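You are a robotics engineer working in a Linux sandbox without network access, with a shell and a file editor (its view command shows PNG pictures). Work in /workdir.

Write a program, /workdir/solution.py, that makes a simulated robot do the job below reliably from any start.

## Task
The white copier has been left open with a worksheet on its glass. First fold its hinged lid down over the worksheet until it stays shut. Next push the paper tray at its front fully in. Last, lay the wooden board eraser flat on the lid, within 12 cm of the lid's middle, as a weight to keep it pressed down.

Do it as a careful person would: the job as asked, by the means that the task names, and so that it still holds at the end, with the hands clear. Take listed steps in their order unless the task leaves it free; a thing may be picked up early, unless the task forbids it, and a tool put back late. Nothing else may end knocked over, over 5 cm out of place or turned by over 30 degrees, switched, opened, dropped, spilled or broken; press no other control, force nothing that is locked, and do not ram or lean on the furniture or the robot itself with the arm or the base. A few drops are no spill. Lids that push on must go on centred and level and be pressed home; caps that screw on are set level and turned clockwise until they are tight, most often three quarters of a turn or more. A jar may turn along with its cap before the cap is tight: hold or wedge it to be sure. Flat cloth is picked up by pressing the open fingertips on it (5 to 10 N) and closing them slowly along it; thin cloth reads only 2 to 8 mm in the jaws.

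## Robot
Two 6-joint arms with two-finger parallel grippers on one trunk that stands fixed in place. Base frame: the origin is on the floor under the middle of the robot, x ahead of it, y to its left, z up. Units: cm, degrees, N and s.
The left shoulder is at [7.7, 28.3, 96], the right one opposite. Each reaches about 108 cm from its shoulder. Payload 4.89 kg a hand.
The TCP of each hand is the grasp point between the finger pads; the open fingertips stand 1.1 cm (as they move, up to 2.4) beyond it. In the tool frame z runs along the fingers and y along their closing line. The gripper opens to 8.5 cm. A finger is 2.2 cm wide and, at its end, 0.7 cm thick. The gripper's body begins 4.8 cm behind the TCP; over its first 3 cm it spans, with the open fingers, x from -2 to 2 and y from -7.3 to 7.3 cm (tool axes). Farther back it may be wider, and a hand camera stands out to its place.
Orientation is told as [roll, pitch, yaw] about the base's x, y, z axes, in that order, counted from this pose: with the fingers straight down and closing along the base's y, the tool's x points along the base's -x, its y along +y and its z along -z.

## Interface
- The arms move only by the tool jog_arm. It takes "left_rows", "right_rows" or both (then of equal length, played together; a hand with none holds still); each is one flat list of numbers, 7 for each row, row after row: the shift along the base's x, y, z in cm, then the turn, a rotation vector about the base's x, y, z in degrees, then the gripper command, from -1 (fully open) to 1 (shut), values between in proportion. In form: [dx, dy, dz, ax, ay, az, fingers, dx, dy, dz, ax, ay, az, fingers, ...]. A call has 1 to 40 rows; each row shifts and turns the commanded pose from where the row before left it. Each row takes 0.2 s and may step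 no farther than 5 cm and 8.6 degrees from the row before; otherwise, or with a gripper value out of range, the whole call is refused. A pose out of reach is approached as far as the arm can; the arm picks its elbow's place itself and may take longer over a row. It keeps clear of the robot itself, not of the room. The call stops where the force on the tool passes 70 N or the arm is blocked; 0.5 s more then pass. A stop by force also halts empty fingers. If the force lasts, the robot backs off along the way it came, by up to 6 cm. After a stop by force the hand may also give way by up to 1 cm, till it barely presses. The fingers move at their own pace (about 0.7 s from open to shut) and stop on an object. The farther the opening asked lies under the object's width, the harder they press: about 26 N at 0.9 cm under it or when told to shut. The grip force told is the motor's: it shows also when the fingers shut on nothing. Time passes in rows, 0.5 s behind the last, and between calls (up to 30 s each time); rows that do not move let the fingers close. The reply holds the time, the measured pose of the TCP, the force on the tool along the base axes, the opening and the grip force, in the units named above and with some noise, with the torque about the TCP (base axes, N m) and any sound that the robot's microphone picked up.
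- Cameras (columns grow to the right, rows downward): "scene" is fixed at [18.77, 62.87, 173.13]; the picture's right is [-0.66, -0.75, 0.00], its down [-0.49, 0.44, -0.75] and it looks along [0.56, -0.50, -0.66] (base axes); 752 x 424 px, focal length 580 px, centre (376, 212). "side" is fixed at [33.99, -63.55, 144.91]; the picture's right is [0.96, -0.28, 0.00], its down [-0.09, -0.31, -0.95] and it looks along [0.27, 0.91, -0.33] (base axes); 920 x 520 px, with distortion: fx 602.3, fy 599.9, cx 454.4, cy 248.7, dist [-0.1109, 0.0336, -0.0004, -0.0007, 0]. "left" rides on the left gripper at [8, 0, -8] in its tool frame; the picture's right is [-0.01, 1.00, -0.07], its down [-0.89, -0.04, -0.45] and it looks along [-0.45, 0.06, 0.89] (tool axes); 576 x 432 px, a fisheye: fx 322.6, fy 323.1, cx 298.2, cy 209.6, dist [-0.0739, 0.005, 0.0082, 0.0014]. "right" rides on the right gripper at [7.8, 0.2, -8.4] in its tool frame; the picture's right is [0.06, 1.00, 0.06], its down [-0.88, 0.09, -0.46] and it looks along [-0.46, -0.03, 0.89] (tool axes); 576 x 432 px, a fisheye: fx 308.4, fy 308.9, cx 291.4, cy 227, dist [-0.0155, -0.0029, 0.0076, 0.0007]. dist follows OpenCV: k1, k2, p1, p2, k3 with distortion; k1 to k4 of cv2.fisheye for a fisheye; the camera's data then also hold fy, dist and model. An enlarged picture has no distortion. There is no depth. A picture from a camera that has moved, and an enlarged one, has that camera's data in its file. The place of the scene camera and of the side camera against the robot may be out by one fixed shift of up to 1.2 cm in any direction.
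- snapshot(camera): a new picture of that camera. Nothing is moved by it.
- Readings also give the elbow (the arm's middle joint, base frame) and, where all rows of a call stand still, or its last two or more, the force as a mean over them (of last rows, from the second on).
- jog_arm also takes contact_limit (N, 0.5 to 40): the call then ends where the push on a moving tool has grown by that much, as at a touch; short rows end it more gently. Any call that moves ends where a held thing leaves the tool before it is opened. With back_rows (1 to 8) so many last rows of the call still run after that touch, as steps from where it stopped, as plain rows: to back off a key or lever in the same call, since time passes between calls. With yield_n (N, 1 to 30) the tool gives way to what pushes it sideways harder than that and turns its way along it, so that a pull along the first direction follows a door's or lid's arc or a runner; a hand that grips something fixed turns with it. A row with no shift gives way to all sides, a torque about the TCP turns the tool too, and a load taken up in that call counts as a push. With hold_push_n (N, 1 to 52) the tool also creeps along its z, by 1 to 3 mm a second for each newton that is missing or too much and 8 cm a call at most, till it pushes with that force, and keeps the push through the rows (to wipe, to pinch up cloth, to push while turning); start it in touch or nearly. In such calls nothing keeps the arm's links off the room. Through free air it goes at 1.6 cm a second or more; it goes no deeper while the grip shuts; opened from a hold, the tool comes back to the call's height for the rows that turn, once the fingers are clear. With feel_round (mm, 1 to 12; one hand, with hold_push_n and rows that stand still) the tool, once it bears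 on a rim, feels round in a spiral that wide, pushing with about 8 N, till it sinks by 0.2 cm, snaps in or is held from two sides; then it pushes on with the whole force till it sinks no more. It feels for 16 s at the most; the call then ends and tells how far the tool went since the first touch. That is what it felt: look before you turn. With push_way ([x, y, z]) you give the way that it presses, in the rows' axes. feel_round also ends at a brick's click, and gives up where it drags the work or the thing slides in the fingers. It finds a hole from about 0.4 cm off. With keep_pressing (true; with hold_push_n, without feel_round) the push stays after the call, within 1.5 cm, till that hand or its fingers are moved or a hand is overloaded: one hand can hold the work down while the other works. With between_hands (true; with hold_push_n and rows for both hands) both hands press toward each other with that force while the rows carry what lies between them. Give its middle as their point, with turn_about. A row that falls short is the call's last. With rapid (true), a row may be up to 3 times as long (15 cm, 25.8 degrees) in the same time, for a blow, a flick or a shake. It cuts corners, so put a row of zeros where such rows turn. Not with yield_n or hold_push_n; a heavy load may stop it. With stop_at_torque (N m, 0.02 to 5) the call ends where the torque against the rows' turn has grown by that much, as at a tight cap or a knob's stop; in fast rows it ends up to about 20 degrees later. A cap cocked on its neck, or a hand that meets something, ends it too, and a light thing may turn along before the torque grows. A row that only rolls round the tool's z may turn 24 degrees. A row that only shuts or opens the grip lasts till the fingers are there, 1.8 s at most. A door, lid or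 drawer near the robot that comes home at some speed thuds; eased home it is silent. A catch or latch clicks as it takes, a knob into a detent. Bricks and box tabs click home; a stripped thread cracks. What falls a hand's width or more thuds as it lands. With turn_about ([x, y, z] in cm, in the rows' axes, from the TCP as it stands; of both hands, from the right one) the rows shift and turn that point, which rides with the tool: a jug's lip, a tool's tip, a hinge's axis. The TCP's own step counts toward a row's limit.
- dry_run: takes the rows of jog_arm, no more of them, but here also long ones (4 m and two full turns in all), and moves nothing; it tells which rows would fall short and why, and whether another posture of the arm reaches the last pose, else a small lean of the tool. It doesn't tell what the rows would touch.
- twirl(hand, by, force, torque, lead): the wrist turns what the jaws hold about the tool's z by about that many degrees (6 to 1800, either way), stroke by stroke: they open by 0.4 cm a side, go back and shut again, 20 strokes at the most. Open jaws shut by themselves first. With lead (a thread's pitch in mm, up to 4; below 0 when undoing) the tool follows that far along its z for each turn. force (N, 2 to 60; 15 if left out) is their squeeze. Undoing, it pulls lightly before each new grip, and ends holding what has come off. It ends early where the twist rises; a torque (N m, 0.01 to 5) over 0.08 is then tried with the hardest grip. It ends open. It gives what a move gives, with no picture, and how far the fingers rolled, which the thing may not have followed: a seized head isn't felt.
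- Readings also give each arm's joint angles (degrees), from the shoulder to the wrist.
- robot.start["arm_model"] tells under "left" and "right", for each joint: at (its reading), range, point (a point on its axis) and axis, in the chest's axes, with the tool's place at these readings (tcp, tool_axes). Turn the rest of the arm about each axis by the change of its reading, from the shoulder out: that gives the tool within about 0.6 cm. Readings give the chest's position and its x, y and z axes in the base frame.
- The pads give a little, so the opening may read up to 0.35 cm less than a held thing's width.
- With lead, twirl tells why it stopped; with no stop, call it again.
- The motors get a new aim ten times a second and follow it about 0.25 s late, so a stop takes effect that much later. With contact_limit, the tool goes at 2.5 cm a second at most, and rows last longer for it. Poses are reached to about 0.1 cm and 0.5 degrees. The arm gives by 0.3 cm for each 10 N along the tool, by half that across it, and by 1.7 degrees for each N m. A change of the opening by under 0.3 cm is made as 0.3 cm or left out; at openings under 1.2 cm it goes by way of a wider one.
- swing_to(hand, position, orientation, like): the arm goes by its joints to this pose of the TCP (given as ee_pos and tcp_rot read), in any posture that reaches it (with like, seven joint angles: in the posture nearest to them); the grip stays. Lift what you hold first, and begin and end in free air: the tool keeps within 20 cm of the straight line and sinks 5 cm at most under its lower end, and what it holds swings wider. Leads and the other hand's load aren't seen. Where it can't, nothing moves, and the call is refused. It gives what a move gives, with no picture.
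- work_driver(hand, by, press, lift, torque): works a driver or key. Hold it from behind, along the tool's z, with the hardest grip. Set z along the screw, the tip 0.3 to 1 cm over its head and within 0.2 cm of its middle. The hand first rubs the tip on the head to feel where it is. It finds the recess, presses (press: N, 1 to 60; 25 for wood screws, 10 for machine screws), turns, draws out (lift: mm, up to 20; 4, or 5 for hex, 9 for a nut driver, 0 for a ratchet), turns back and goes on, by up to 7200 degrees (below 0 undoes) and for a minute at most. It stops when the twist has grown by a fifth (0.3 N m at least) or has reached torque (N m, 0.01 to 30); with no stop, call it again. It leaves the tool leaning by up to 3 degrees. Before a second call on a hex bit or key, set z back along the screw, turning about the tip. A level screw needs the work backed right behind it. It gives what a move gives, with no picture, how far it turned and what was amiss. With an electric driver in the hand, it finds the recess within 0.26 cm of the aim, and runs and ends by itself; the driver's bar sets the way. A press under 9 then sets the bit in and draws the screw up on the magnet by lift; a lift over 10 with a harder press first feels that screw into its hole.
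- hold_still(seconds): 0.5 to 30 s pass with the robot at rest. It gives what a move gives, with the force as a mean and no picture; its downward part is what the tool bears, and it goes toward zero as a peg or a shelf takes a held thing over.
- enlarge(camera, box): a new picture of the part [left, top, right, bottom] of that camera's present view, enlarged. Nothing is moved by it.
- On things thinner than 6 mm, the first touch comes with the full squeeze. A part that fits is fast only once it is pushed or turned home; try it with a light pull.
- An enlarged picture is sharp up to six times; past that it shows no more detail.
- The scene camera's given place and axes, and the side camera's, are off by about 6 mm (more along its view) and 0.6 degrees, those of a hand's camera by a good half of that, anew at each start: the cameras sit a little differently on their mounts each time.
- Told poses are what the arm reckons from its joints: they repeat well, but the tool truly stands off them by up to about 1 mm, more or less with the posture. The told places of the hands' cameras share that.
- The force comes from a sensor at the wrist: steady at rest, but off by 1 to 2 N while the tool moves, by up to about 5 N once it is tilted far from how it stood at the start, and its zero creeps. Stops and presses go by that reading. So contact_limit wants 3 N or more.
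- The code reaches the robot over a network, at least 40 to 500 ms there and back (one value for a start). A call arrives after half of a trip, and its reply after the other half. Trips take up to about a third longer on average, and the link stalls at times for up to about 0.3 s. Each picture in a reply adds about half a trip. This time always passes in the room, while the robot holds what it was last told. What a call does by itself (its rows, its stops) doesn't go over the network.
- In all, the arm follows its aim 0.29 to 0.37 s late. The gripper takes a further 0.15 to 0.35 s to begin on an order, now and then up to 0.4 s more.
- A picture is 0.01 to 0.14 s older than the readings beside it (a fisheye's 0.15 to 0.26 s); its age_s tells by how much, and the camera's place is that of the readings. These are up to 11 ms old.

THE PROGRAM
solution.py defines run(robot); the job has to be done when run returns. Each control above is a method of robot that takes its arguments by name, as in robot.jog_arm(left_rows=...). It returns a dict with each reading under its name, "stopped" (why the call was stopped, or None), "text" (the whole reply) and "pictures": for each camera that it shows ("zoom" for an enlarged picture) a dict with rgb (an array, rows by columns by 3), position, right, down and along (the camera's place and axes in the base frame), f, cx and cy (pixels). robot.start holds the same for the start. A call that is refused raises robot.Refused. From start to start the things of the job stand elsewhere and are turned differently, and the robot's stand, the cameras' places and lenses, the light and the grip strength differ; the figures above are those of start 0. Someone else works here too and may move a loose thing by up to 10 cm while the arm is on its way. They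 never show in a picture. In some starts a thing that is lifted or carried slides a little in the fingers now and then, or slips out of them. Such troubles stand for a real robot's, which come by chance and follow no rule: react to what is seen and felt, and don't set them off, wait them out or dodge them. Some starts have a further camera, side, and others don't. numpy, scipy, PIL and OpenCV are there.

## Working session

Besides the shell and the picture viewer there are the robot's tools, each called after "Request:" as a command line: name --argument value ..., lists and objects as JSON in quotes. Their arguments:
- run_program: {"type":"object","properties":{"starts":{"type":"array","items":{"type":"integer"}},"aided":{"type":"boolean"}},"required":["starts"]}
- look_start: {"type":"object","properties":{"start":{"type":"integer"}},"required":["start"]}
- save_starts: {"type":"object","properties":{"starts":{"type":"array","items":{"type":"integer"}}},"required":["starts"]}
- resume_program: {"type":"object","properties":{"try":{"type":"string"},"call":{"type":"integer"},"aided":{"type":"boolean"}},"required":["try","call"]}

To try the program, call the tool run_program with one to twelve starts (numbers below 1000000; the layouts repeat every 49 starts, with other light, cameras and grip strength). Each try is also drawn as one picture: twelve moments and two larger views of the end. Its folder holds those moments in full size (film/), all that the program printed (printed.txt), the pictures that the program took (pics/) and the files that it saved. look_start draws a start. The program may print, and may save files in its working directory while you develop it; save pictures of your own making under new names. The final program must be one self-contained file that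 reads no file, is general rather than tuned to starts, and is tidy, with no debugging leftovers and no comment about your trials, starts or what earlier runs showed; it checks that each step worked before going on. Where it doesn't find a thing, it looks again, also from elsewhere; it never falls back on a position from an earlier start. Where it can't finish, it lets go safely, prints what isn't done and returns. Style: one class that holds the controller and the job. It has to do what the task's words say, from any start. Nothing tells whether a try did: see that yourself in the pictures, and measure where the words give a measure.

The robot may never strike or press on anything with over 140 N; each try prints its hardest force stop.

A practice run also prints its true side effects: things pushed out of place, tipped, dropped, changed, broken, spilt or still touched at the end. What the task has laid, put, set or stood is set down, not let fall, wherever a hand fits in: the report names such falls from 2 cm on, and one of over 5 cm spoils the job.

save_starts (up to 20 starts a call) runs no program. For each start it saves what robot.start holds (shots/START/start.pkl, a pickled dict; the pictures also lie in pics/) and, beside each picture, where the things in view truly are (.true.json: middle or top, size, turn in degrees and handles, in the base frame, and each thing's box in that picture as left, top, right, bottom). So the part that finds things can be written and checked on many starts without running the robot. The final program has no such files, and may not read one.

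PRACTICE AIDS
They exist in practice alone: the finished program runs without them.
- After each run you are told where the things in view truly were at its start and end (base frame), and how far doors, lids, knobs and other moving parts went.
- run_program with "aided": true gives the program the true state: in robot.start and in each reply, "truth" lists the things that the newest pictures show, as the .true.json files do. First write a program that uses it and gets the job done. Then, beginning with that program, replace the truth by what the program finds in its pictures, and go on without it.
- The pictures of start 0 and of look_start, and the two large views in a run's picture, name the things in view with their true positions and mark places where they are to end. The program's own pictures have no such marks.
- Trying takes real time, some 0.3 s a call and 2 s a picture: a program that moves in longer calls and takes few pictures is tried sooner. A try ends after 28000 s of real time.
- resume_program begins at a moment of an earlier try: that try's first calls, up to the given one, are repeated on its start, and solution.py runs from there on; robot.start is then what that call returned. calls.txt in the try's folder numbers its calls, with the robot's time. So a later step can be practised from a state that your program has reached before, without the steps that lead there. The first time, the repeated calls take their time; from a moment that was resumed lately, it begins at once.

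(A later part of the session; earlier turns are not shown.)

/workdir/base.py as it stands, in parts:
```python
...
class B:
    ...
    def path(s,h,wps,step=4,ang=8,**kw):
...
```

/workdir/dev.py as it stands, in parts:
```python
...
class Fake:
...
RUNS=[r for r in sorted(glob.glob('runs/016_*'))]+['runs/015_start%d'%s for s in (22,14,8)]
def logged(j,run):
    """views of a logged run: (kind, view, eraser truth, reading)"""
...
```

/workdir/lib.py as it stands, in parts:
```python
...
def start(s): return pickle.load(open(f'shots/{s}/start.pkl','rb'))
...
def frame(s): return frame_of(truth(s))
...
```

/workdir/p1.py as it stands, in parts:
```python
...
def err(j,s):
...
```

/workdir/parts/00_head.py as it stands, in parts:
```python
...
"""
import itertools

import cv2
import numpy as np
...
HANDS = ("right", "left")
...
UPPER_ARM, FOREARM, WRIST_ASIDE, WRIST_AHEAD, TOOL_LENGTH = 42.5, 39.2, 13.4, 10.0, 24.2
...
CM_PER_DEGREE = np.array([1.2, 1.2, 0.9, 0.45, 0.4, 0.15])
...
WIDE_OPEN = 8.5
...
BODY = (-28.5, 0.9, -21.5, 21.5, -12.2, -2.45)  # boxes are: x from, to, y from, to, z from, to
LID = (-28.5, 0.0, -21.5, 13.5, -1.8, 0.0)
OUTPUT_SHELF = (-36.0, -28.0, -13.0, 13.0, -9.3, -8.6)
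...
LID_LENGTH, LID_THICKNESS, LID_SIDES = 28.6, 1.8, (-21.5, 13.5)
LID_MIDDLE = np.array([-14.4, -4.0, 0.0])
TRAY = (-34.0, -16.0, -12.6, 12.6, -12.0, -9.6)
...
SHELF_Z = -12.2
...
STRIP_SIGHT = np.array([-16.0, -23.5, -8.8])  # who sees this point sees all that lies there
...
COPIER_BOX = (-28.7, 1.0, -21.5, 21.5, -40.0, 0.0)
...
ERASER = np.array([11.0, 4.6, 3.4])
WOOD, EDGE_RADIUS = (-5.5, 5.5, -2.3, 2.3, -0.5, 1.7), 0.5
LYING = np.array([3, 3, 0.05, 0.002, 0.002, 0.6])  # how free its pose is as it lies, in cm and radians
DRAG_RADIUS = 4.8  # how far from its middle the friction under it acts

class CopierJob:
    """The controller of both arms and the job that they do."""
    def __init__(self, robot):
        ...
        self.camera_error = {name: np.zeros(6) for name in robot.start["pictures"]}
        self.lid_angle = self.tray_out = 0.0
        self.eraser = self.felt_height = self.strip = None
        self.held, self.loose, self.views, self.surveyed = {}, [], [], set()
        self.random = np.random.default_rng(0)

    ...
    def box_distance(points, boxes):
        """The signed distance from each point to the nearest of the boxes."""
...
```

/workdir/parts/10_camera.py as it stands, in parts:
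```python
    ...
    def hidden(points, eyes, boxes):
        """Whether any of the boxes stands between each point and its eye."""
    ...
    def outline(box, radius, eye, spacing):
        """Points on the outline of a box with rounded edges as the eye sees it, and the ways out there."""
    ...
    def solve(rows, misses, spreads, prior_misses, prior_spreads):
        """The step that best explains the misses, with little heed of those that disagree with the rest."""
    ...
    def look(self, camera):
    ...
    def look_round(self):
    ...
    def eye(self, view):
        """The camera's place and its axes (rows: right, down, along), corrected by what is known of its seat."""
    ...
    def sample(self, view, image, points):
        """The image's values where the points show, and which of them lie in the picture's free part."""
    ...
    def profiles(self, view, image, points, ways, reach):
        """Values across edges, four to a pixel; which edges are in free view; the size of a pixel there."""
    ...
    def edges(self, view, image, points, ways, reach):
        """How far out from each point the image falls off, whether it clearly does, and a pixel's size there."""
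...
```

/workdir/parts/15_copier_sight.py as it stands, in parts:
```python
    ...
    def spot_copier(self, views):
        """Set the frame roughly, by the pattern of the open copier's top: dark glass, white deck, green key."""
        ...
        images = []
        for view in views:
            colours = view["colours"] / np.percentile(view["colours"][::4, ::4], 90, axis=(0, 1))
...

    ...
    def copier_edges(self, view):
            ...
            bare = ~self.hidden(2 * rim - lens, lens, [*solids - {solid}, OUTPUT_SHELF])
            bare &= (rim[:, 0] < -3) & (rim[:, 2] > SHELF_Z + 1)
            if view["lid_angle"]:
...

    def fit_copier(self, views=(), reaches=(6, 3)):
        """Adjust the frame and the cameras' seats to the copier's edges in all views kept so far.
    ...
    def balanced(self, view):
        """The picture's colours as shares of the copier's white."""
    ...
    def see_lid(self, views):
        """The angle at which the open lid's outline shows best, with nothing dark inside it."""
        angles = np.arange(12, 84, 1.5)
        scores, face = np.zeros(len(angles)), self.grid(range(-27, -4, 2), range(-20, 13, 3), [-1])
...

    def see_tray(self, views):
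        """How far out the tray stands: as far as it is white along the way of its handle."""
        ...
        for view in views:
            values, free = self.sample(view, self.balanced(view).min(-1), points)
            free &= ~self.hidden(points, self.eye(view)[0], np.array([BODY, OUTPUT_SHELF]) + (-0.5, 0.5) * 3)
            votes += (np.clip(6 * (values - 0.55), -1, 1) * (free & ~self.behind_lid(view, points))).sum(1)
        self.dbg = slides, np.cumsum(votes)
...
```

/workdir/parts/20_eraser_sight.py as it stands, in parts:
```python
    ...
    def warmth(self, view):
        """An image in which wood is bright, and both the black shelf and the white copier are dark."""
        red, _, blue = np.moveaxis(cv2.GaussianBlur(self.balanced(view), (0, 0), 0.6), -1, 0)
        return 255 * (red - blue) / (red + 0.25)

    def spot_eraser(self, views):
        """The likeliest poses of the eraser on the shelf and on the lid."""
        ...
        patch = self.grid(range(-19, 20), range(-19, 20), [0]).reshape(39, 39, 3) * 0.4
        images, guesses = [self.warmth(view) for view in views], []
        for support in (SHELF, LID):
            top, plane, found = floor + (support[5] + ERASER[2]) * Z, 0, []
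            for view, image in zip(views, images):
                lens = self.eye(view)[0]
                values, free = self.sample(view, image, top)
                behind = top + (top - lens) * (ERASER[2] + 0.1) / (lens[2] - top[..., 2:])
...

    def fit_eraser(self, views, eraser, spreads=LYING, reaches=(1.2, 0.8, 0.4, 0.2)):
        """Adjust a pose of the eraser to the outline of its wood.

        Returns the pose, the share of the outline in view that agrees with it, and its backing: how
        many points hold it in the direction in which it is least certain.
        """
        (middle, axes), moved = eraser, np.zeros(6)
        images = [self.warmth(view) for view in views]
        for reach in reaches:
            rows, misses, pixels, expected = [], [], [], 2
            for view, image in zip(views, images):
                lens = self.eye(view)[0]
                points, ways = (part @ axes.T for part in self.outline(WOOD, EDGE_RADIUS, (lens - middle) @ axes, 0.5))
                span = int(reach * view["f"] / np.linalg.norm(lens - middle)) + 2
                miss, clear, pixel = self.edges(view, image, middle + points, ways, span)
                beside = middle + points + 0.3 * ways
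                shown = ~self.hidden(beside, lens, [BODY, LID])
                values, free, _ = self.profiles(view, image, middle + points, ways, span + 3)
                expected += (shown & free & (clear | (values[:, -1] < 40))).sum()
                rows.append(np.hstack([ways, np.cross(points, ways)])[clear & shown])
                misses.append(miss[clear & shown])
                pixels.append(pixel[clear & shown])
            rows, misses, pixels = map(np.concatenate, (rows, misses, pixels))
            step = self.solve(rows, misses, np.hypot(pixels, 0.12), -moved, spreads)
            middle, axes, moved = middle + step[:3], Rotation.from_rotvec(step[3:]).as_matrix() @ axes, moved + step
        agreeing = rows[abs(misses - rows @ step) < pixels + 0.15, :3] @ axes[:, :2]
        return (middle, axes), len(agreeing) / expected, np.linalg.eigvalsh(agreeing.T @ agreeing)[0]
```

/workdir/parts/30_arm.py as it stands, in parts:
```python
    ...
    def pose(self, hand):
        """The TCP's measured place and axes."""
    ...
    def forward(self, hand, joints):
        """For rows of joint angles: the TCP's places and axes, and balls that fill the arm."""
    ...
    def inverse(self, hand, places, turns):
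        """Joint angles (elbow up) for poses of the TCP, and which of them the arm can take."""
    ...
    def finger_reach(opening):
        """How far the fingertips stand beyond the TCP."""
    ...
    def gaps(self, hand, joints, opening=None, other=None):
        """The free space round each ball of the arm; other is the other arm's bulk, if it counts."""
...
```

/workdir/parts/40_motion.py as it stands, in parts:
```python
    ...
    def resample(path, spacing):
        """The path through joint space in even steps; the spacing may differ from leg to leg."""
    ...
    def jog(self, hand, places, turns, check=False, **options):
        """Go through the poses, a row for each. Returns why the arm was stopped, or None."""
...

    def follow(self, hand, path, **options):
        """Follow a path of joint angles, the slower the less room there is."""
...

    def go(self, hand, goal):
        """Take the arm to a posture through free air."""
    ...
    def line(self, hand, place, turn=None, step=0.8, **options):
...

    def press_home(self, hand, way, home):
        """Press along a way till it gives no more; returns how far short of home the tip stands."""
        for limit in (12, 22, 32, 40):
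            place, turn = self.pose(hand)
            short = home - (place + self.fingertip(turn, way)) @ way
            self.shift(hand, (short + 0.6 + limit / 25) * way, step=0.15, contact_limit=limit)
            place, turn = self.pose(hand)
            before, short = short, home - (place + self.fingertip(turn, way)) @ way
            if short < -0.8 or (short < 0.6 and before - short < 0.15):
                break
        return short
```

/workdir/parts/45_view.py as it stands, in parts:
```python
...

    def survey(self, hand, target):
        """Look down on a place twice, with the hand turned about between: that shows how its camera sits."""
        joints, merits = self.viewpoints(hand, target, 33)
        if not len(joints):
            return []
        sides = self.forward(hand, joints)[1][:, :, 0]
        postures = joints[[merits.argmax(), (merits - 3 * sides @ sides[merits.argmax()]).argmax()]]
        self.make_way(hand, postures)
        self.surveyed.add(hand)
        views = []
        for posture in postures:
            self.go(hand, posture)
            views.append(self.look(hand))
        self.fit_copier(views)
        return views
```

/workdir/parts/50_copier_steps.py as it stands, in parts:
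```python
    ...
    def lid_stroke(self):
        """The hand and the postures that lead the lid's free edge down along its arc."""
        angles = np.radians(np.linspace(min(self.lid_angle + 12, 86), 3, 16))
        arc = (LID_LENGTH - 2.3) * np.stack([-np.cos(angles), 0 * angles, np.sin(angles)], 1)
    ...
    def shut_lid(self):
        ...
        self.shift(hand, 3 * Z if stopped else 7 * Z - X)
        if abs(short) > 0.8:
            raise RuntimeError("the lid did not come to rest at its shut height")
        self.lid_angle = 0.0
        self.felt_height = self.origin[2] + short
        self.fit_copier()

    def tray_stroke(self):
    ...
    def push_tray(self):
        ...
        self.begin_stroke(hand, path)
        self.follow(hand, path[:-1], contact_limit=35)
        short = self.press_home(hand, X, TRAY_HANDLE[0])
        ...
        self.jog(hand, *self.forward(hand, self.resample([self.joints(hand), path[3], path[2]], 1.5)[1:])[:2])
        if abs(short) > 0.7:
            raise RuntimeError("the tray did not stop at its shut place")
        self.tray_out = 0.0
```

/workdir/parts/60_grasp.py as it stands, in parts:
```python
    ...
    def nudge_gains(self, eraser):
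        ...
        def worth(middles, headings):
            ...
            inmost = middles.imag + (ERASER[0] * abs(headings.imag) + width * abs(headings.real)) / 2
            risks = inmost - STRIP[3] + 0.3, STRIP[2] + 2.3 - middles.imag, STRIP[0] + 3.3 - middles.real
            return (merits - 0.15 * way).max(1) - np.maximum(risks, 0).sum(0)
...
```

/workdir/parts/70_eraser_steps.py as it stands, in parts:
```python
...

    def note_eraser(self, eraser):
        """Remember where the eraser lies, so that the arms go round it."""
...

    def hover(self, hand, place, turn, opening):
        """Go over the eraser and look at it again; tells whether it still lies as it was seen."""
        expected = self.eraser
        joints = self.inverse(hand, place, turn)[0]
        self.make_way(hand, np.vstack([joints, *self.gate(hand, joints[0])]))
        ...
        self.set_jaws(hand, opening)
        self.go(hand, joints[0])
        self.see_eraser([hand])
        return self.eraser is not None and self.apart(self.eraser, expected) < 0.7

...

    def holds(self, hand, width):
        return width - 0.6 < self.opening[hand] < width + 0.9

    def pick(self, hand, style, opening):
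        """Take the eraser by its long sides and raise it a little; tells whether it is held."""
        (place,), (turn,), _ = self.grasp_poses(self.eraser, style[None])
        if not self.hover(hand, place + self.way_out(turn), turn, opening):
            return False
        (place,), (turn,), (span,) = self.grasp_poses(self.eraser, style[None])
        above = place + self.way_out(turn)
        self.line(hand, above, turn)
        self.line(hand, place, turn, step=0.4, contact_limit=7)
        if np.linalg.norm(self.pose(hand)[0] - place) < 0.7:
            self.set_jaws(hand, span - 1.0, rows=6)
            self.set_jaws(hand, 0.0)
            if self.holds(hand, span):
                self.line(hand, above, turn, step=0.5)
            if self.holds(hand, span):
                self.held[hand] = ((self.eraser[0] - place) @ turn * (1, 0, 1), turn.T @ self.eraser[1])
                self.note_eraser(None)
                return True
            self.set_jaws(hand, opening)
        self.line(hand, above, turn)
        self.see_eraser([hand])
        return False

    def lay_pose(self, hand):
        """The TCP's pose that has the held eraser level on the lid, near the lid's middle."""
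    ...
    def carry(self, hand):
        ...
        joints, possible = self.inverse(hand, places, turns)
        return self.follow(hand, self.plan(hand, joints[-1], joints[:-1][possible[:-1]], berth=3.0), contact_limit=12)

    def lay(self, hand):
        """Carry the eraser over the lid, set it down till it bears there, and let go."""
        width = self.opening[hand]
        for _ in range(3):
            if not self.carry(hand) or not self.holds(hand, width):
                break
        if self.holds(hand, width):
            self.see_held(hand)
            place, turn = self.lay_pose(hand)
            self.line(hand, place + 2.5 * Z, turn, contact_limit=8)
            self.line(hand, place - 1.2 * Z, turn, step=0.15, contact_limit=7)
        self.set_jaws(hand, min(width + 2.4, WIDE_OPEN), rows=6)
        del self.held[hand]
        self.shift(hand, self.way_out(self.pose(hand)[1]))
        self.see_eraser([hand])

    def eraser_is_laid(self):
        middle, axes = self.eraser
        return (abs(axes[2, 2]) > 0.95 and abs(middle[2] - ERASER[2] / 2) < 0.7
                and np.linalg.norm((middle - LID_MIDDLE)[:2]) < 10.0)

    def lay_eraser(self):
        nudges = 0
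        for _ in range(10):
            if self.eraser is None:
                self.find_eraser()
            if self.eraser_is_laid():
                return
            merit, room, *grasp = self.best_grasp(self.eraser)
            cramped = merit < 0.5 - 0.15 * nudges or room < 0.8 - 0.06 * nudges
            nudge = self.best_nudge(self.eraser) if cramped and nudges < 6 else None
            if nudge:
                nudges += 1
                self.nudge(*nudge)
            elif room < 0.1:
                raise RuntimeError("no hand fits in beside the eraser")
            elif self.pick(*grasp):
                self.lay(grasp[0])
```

View /workdir/v/a.png

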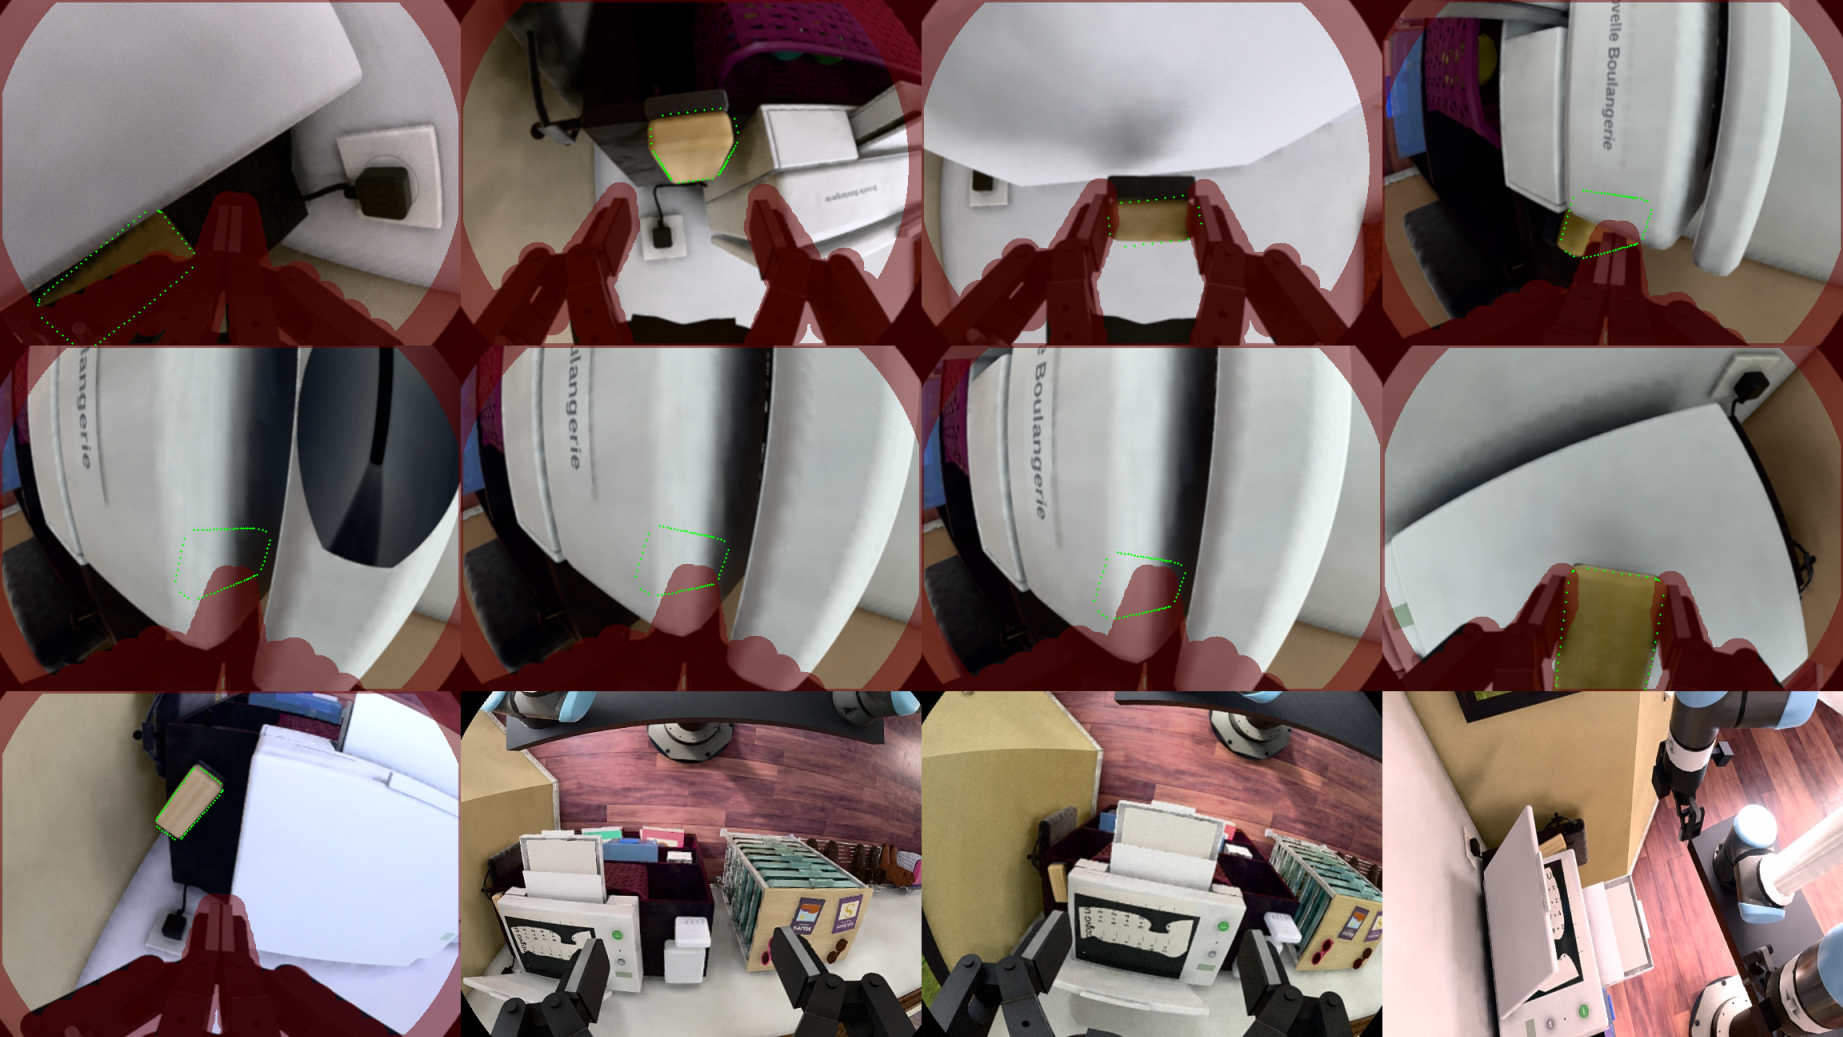

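```bash
cd /workdir && python - <<'E'
p='parts/15_copier_sight.py';s=open(p).read()
s=s.replace('''            values, free = self.sample(view, self.balanced(view).min(-1), points)
''','''            colours = self.balanced(view)
            values, free = self.sample(view, 2 * colours.min(-1) - colours.max(-1), points)
''').replace("(values - 0.55)","(values - 0.45)").replace("np.arange(12, 84, 1.5)","np.arange(0, 84, 1.5)").replace("the open lid's outline","the lid's outline")
s=s.replace("bare &= (rim[:, 0] < -3) & (rim[:, 2] > SHELF_Z + 1)","bare &= (rim[:, 0] < -3) & (rim[:, 2] > SHELF_Z + 1) & (np.linalg.norm(rim - lens, axis=1) > 8)")
open(p,'w').write(s)
p='parts/20_eraser_sight.py';s=open(p).read()
s=s[:s.index("        (middle, axes), moved = eraser")]+'''        (middle, axes), moved = eraser, np.zeros(6)
        for reach in reaches:
            rows, misses, pixels, expected = [], [], [], 0
            for view in views:
                lens = self.eye(view)[0]
                rim, out = self.outline(WOOD, EDGE_RADIUS, (lens - middle) @ axes, 0.5)
                points, ways = middle + rim @ axes.T, out @ axes.T
                span = int(reach * view["f"] / np.linalg.norm(lens - middle)) + 2
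                miss, clear, pixel = self.edges(view, self.warmth(view), points, ways, span)
                values, shown, _ = self.profiles(view, self.warmth(view), points, ways, span + 3)
                shown &= ~self.hidden(points + 0.3 * ways, lens, [BODY, LID])
                expected += (shown & (clear | (values[:, -1] < 40))).sum()
                rows.append(np.hstack([out, np.cross(rim, out)])[clear & shown])
                misses.append(miss[clear & shown])
                pixels.append(pixel[clear & shown])
            rows, misses, pixels = map(np.concatenate, (rows, misses, pixels))
            step = self.solve(rows, misses, np.hypot(pixels, 0.12), -moved, spreads)
            middle, axes, moved = middle + axes @ step[:3], axes @ Rotation.from_rotvec(step[3:]).as_matrix(), moved + step
        agreeing = rows[abs(misses - rows @ step) < pixels + 0.15, :2]
        return SimpleNamespace(pose=(middle, axes), shown=expected, share=len(agreeing) / (expected + 2),
                               backing=np.linalg.eigvalsh(agreeing.T @ agreeing)[0])

    def see_eraser(self, views, trusted=False):
        """Note where the views show the eraser. A trusted pose is kept unless they speak against it."""
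        fits = [self.fit_eraser(views, guess) for guess in [self.eraser, *self.spot_eraser(views)] if guess]
        sure = [fit for fit in fits if fit.share > 0.58 and fit.backing > 2.5]
        if sure:
            self.note_eraser(max(sure, key=lambda fit: fit.share ** 2 * fit.shown).pose)
        elif not trusted or (fits[0].shown > 10 and fits[0].share < 0.4):
            self.note_eraser(None)

    def note_eraser(self, eraser):
        """Remember where the eraser lies, so that the arms go round it."""
        self.eraser, self.loose = eraser, []
        if eraser is not None:
            half = abs(eraser[1]) @ ERASER / 2
            self.loose = [np.column_stack([eraser[0] - half, eraser[0] + half]).ravel()]

    def see_held(self, hand):
        """Check how the eraser sits in the fingers: it may have slid or swung between them."""
        views, (place, turn), (middle, axes) = [self.look(hand)], self.pose(hand), self.held[hand]
        if self.fit_eraser(views, (place + turn @ middle, turn @ axes), GRIPPED / 15).share > 0.65:
            return
        pads = (self.finger_reach(self.opening[hand]) - 1.5) * Z
        fits = [self.fit_eraser(views, (place + turn @ (pads + swing @ (middle - pads)), turn @ swing @ axes), GRIPPED)
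                for swing in self.turn("y", np.arange(-60, 61, 15)[:, None])]
        best = max(fits, key=lambda fit: fit.share ** 2 * fit.shown - self.apart(fit.pose, fits[4].pose))
        if best.share > 0.6:
            self.held[hand] = (best.pose[0] - place) @ turn, turn.T @ best.pose[1]

'''
s=s.replace('''        red, _, blue = np.moveaxis(cv2.GaussianBlur(self.balanced(view), (0, 0), 0.6), -1, 0)
        return 255 * (red - blue) / (red + 0.25)
''','''        if "warmth" not in view:
            red, _, blue = np.moveaxis(cv2.GaussianBlur(self.balanced(view), (0, 0), 0.6), -1, 0)
            view["warmth"] = 255 * (red - blue) / (red + 0.25)
        return view["warmth"]
''').replace("images, guesses = [self.warmth(view) for view in views], []","guesses = []").replace("for view, image in zip(views, images):","for view in views:").replace("self.sample(view, image, top)","self.sample(view, self.warmth(view), top)")
s=s.replace('''        Returns the pose, the share of the outline in view that agrees with it, and its backing: how
        many points hold it in the direction in which it is least certain.
''','''        Returns the pose, how many points of the outline are shown, the share of them that agrees, and
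        the backing: how many hold the pose in the direction in which it is least certain.
''')
open(p,'w').write(s)

p='parts/00_head.py';s=open(p).read()
s=s.replace("import itertools\n","import itertools\nfrom types import SimpleNamespace\n").replace("DRAG_RADIUS = 4.8","GRIPPED = np.array([1.5, 0.5, 1.0, 0.12, 0.2, 0.04])  # and between the fingers\nDRAG_RADIUS = 4.8")
s=s.replace("self.lid_angle = self.tray_out = 0.0","self.home = {h: self.joints(h) for h in HANDS}\n        self.lid_angle, self.tray_out = LID_HALF_OPEN, 0.0").replace("LID_MIDDLE =","LID_HALF_OPEN = 45.0\nLID_MIDDLE =")
open(p,'w').write(s)

p='parts/40_motion.py';s=open(p).read()
old=s[s.index("    def follow"):s.index("    def go(")]
new='''    def follow(self, hand, path, limit=None):
        """Follow a path of joint angles; the less room there is, the slower, and feeling for a touch."""
        fine = self.resample(path, 0.5)
        places, turns = self.forward(hand, fine)[:2]
        legs = np.linalg.norm(np.diff(fine, axis=0) * CM_PER_DEGREE, axis=1) + 1e-6
        spins = np.degrees(Rotation.from_matrix(turns[1:] @ turns[:-1].transpose(0, 2, 1)).magnitude())
        travel = np.max([np.linalg.norm(np.diff(places, axis=0), axis=1), spins / 2.1, legs / 1.6], 0)
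        pace = np.clip(0.45 * self.gaps(hand, fine).min(1)[1:], 0.5, 3.2)
        joints = self.resample(fine, pace * legs / travel)[1:]
        tight = (np.convolve(self.gaps(hand, joints).min(1) < 2.5, np.ones(3))[1:-1] > 0) | bool(limit)
        for part in np.split(np.arange(len(joints)), np.flatnonzero(np.diff(tight)) + 1):
            options = {"contact_limit": limit or 15} if tight[part[0]] else {}
            stopped = self.jog(hand, *self.forward(hand, joints[part])[:2], check=True, **options)
            if stopped:
                return stopped
        return None

'''
s=s.replace(old,new)
s=s[:s.index("    def press_home")]+'''    def press_home(self, hand, way, home):
        """Press along a way till it gives no more; returns how far short of home the tip stands."""
        def short():
            place, turn = self.pose(hand)
            return home - (place + self.fingertip(turn, way)) @ way

        self.shift(hand, (short() + 2.2) * way, step=0.15, contact_limit=12)
        for limit in (20, 30, 40):
            before = short()
            self.shift(hand, (max(before, 0) + 0.2 + limit / 25) * way, step=0.15, contact_limit=limit)
            if short() < -0.8 or (short() < 0.6 and before - short() < 0.15):
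                break
        return short()

'''
open(p,'w').write(s)

p='parts/45_view.py';s=open(p).read()
s=s[:s.index("    def survey")]+'''    def survey(self, hand, target):
        """Look down on a place; the first time twice, with the hand turned about, to learn how its camera sits."""
        joints, merits = self.viewpoints(hand, target, 33)
        if not len(joints):
            return []
        chosen = [merits.argmax()]
        if hand not in self.surveyed:
            sides = self.forward(hand, joints)[1][:, :, 0]
            chosen.append((merits - 3 * sides @ sides[chosen[0]]).argmax())
        self.make_way(hand, joints[chosen])
        views = []
        for posture in joints[chosen]:
            self.go(hand, posture)
            views.append(self.look(hand))
        self.surveyed.add(hand)
        self.fit_copier(views)
        return views

    def find_copier(self):
        """Look ahead with both hands, and then to the sides, till the open copier is found."""
        views = [self.view(camera, picture) for camera, picture in self.robot.start["pictures"].items()]
        for pitch, yaw in ((-20, 0), (-25, 30), (-25, -30), (-35, 0)):
            self.origin, self.axes = np.zeros(3), np.eye(3)
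            for hand in HANDS:
                (place,), (turn,) = self.forward(hand, self.home[hand])[:2]
                tilted = self.turn("yz", (pitch, yaw)) @ turn
                place = place + (tilted - turn) @ Z * TOOL_LENGTH / 2
                if self.inverse(hand, place, tilted)[1][0]:
                    self.line(hand, place, tilted, step=2.0)
            views += self.look_round()
            self.views, self.camera_error = [], {camera: np.zeros(6) for camera in self.camera_error}
            self.spot_copier(views)
            if self.fit_copier(views, (12, 12, 8, 4, 3)) > 0.62:
                self.lid_angle = self.see_lid(views)
                for view in views:
                    view["lid_angle"] = self.lid_angle
                self.tray_out = self.see_tray(views)
                return
        raise RuntimeError("the copier is not to be seen")

    def find_eraser(self):
        """Look for the eraser beside the copier, on it and on its far side, with either hand."""
        for target in (STRIP_SIGHT, STRIP_SIGHT - 4 * X - 2 * Y, LID_MIDDLE + Z, LID_MIDDLE + 36 * Y):
            for hand in sorted(HANDS, key=lambda h: (h not in self.surveyed, h != self.working)):
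                views = self.survey(hand, target)
                if views:
                    self.see_eraser(views)
                if self.eraser:
                    return
        raise RuntimeError("the eraser is not to be seen")

'''
s="    # ---------------------------------------------------------------- going to look\n\n"+s
open(p,'w').write(s)
p='parts/00_head.py';s=open(p).read().replace("        self.random =","        self.working = HANDS[0]\n        self.random =");open(p,'w').write(s)

p='parts/50_copier_steps.py';s=open(p).read()
s=s.replace('''        if abs(short) > 0.8:
            raise RuntimeError("the lid did not come to rest at its shut height")
        self.lid_angle = 0.0
        self.felt_height = self.origin[2] + short
        self.fit_copier()
''','''        views = self.look_round()
        self.lid_angle = self.see_lid(views)
        if abs(short) > 1.4 or self.lid_angle > 5:
            raise RuntimeError("the lid did not stay shut")
        self.lid_angle, self.felt_height = 0.0, self.origin[2] + short
        self.fit_copier([dict(view, lid_angle=0.0) for view in views])
''').replace("np.linspace(min(self.lid_angle + 12, 86), 3, 16)","np.linspace(min(self.lid_angle + 12, 86), 4, 16)")
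s=s.replace('''        if abs(short) > 0.7:
            raise RuntimeError("the tray did not stop at its shut place")
        self.tray_out = 0.0
''','''        views = self.look_round()
        if short < -0.9:  # the copier itself may have given way, which outdates the earlier views
            self.views = []
        self.fit_copier(views, (10, 6, 3))
        self.tray_out = max(self.see_tray(views), short)
        if short > 0.6 or self.tray_out > 1.4:
            raise RuntimeError("the tray did not go fully in")
        self.tray_out = 0.0
''').replace("self.follow(hand, path[:-1], contact_limit=35)","self.follow(hand, path[:-1], limit=35)")
open(p,'w').write(s)

p='parts/60_grasp.py';s=open(p).read()
s=s.replace("STRIP[0] + 3.3 - middles.real","STRIP[0] + 4.5 - middles.real")
open(p,'w').write(s)

p='parts/70_eraser_steps.py';s=open(p).read()
s=s.replace(s[s.index("    def note_eraser"):s.index("    def hover")],'')
s=s.replace('''        expected = self.eraser
        joints =''','''        expected, self.working = self.eraser, hand
        if hand not in self.surveyed:
            self.survey(hand, STRIP_SIGHT)
        joints =''').replace('''        self.go(hand, joints[0])
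        self.see_eraser([hand])
''','''        self.go(hand, joints[0])
        self.see_eraser([self.look(hand)], trusted=True)
''').replace("self.see_eraser([hand])","self.see_eraser([self.look(hand)])")
s=s.replace("berth=3.0), contact_limit=12)","berth=3.0), limit=12)")
s=s[:s.index("    def lay(self")]+'''    def lay(self, hand):
        """Carry the eraser over the lid, set it down till it bears there, and let go."""
        for _ in range(4):
            if not self.holds(hand):
                break
            self.see_held(hand)
            place, turn = self.lay_pose(hand)
            if np.linalg.norm((self.pose(hand)[0] - place)[:2]) > 6:
                self.carry(hand)
                continue
            self.line(hand, place + 2.5 * Z, turn, contact_limit=8)
            for limit in (7, 15):
                if self.holds(hand) and self.pose(hand)[0][2] > place[2] + 0.4:
                    self.line(hand, place - 1.2 * Z, turn, step=0.15, contact_limit=limit)
            if self.pose(hand)[0][2] < place[2] + 1.2:
                break
        else:
            raise RuntimeError("the eraser could not be brought down on the lid")
        self.let_go(hand)
        self.see_eraser([self.look(hand)])

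    def let_go(self, hand):
        """Open the fingers, if they still hold the eraser, and lift them off it."""
        (place, turn), (middle, axes) = self.pose(hand), self.held.pop(hand)
        if self.holds(hand):
            self.set_jaws(hand, min(self.opening[hand] + 2.0, WIDE_OPEN), rows=6)
            self.shift(hand, self.way_out(turn), contact_limit=15)
            self.note_eraser((place + turn @ middle, turn @ axes))
            self.eraser = None

    def eraser_is_laid(self):
        middle, axes = self.eraser
        return (abs(axes[2, 2]) > 0.95 and abs(middle[2] - ERASER[2] / 2) < 0.7
                and np.linalg.norm((middle - LID_MIDDLE)[:2]) < 10.0)

    def lay_eraser(self):
        """Bring the eraser onto the lid; where no hand fits round it, first nudge it to a better place."""
        nudges = 0
        for _ in range(12):
            if self.held:
                self.lay(self.working)
            if self.eraser is None:
                self.find_eraser()
            if self.eraser_is_laid():
                return
            merit, room, *grasp = self.best_grasp(self.eraser)
            cramped = merit < 0.5 - 0.15 * nudges or room < 0.8 - 0.06 * nudges
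            nudge = self.best_nudge(self.eraser) if cramped and nudges < 6 and self.eraser[0][2] < 0 else None
            if nudge:
                nudges += 1
                self.nudge(*nudge)
            elif room > 0.1:
                self.pick(*grasp)
            else:
                raise RuntimeError("no hand fits in beside the eraser")
        raise RuntimeError("the eraser did not come to lie on the lid")

'''
s=s.replace('''    def holds(self, hand, width):
        return width - 0.6 < self.opening[hand] < width + 0.9
''','''    def holds(self, hand):
        return self.asked[hand] == 0 and self.opening[hand] > ERASER[2] - 0.8
''')
old=s[s.index("    def pick(self"):s.index("    def lay_pose")]
new='''    def pick(self, hand, style, opening):
        """Take the eraser by its long sides and raise it a little."""
        (place,), (turn,), _ = self.grasp_poses(self.eraser, style[None])
        if not self.hover(hand, place + self.way_out(turn), turn, opening):
            return
        (place,), (turn,), (span,) = self.grasp_poses(self.eraser, style[None])
        above = place + self.way_out(turn)
        self.line(hand, above, turn, contact_limit=7)
        self.line(hand, place, turn, step=0.4, contact_limit=7)
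        if np.linalg.norm(self.pose(hand)[0] - place) < 0.7:
            self.set_jaws(hand, span - 1.0, rows=6)
            self.set_jaws(hand, 0.0)
            if self.holds(hand) and self.opening[hand] < span + 0.9:
                self.held[hand] = (self.eraser[0] - self.pose(hand)[0]) @ turn * (1, 0, 1), turn.T @ self.eraser[1]
                self.note_eraser(None)
            else:
                self.set_jaws(hand, opening)
        self.line(hand, above, turn, step=0.5, contact_limit=15)
        if not self.held:
            self.see_eraser([self.look(hand)])

'''
open(p,'w').write(s.replace(old,new))
E
cat > parts/80_job.py <<'E'
    # ---------------------------------------------------------------- the job

    def withdraw(self):
        """Set down what is still held, and take both hands back to where they began."""
        for hand in list(self.held):
            if self.holds(hand):
                self.shift(hand, (SHELF_Z - self.pose(hand)[0][2]) * Z, step=0.3, contact_limit=6)
            self.let_go(hand)
        for hand in sorted(HANDS, key=lambda h: h != self.working):
            if self.box_distance(self.pose(hand)[0][None], [COPIER_BOX, OUTPUT_SHELF])[0] < 22:
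                self.make_way(hand, self.home[hand][None])
                self.go(hand, self.home[hand])

    def attempt(self, step, tries):
        """Do a step, again if it goes wrong. Returns what was amiss the last time, or None."""
        trouble = None
        for _ in range(tries):
            try:
                return step()
            except (RuntimeError, self.robot.Refused) as error:
                trouble = str(error)
        return trouble

    def work(self):
        trouble = self.attempt(self.find_copier, 1)
        if trouble:
            print(f"Nothing is done: {trouble}.")
            return
        steps = {"shut the lid": self.shut_lid, "push the tray in": self.push_tray,
                 "lay the eraser on the lid": self.lay_eraser}
        for index, step in enumerate(steps.values()):
            trouble = self.attempt(step, 3)
            if trouble:
                print(f"Not done: {', '.join(list(steps)[index:])} ({trouble}).")
                break
        trouble = self.attempt(self.withdraw, 3)
        if trouble:
            print(f"Not done: take the hands clear ({trouble}).")


def run(robot):
    CopierJob(robot).work()
E
cat > p3.py <<'E'
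from p1 import *
def eerr(j,E,t,C):
    if E is None: return 'None'
    a=j.axes@E[1];return np.append((j.origin+j.axes@E[0]-t['centre'])@C,(np.degrees(np.arctan2(a[1,0],a[0,0]))-t['yaw']+90)%180-90).round(1)
def one(run):
    s=int(run.split('start')[1]);st=start(s);j=CopierJob(Fake(st));C=Rz(frame(s)[1])
    V=[j.view(n,p) for n,p in st['pictures'].items() if n!='side'];j.spot_copier(V);j.fit_copier(V,(12,8,4,3));out=[f'== {s}']
    L,felt=logged(j,run);L=[l for l in L if l[1]['camera']!='side']
    for k in('lid','tray','look'):
        V=[l[1] for l in L if l[0]==k]
        if k=='lid': out[0]+=' L%.1f'%j.see_lid(V)+' %s %.0f'%(j.dbg[1][:4].round(),j.dbg[1][4:].max());j.felt_height=felt
        q=j.fit_copier(V)
        if k=='tray': out[0]+=' T%.1f'%j.see_tray(V)
    out[0]+=f' {err(j,s)}'
    groups=[('look',V,[l[2] for l in L if l[0]=='look'][0])]+[(l[0],[l[1]],l[2]) for l in L if l[0] in('see',)]
    for k,V,t in groups:
        j.see_eraser(V);out.append(f'{eerr(j,j.eraser,t,C)}');keep=j.eraser
        j.eraser=((t['centre']-j.origin)@j.axes,j.axes.T@j.turn('z',t['yaw']));j.see_eraser(V,True)
        if j.eraser is None: out[-1]+='!distrust'
        j.eraser=keep
    j.fit_copier([l[1] for l in L if l[0]=='see'][:1]);out[0]+=f' hover {err(j,s)}\n'
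    return ' '.join(out)
if __name__=='__main__':
  with Pool(2) as p:
    for o in p.imap(one,RUNS): print(o)
E
OMP_NUM_THREADS=1 python p1.py side | awk -F'|' '{split($2,a," ");split($3,b," ");printf "%s/%s ",a[1],b[1]}'; echo; OMP_NUM_THREADS=1 python p3.py
```

```text
-0.5/0.2 0.0/0.0 -0.5/-0.1 -0.5/0.0 -0.5/-0.0 -0.2/-0.1 -0.5/0.0 0.2/-0.2 -0.5/0.0 0.2/-0.1 -0.2/0.0 -0.5/-0.0 0.4/-0.0 -1.2/-0.1 -0.5/0.0 -0.5/0.1 -0.3/-0.0 -0.4/0.1 -0.8/0.1 -0.2/-0.1 0.1/0.2 0.4/0.0 0.4/0.0 0.6/-0.1 0.2/0.0 -0.6/0.1 0.2/0.1 0.7/0.0 -0.1/0.0 0.0/0.2 -0.3/0.0 0.4/0.1 0.3/0.3 0.7/-0.1 -0.4/0.0 -3.5/0.1 / 
== 0 L0.0 [49. 40. 27.  8.] 17 T0.4 [ 0.06  0.01 -0.07  0.04] hover [ 0.06  0.01 -0.07  0.04]
 [-0.  0. -0. -1.] [-0.1  0.1 -0.  -2. ] [-0.1 -0.  -0.  -1.5] [-0.  -0.1 -0.1  0.4]
== 12 L0.0 [64. 54. 44. 17.] 8 T0.6 [0.03 0.06 0.09 0.06] hover [0.04 0.06 0.09 0.06]
 [-0.1 -0.   0.1 -0.4] [ 0.1 -0.1  0.2  0.5] None None None None
== 17 L1.5 [39. 56. 32. 11.] -1 T0.0 [-0.01  0.1   0.01  0.15] hover [0.   0.1  0.01 0.14]
 [-0.1  0.3  0.   1.3] [-0.   0.3  0.1  1.2] [ 0.  -0.1  0.1 -0.1] [-0.  -0.   0.  -0.1]
== 2 L0.0 [64. 49. 54. 39.] 34 T0.0 [ 0.23  0.03 -0.05  0.01] hover [ 0.19  0.02 -0.05  0.02]
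 [-0.1  0.1 -0.   0.3] [-0.  -0.  -0.   0.6] [ 0.1 -0.   0.1 -0.1] [ 0.1  0.1 -0.1 -0. ]
== 20 L0.0 [54. 26. 13.  3.] 6 T0.0 [ 0.12 -0.19 -0.05 -0.25] hover [ 0.11 -0.17 -0.06 -0.23]
 [-0.1 -0.  -0.   1.1] [-0.1 -0.1 -0.   1.8] [-0.1 -0.2  0.  -0.5] [-0.1 -0.1 -0.  -0.3] None None [-0.  -0.   0.   0.1] [-0.1 -0.   0.   0.8] None None None None [ 0.2 -0.1 -0.  -1.3] [ 0.2 -0.  -0.1 -0.1]
== 21 L0.0 [62. 54. 42. 33.] 17 T0.0 [-0.01 -0.04 -0.01  0.14] hover [-0.01 -0.04 -0.01  0.14]
 [-0.1  0.   0.  -0.5] [-0.1  0.1  0.  -0.3] [-0.1 -0.1  0.1  0.3] [-0.1 -0.  -0.   0.3]
== 22 L1.5 [31. 63. 36. 35.] 11 T0.0 [-0.03 -0.01  0.    0.18] hover [-0.03 -0.01  0.    0.18]
 [-0.1 -0.1  0.   1.6] [-0.1 -0.1  0.1  2.2] None None [ 0.1 -0.   0.   1.1] [ 0.1  0.1  0.  -0.2] [-0.2  0.1  0.1  0.7] [-0.1  0.  -0.  -0.1]
== 14 L0.0 [64. 54. 40. 23.] 2 T0.0 [-0.01  0.04  0.05  0.04] hover [-0.06  0.06  0.05 -0.  ]
 [-0.1  0.   0.1 -0.6] [-0.1  0.   0.1 -0.3] [ 0.1  0.   0.2 -0.4] [ 0.  -0.   0.1  0.4]
== 8 L0.0 [54. 49. 37. 22.] 19 T0.4 [-0.2  -0.06 -0.03 -0.02] hover [-0.19 -0.06 -0.03 -0.03]
 [ 0.1  0.  -0.   0.1] None [ 0.   0.1 -0.   2.4] [ 0.  -0.   0.   0.1]
```

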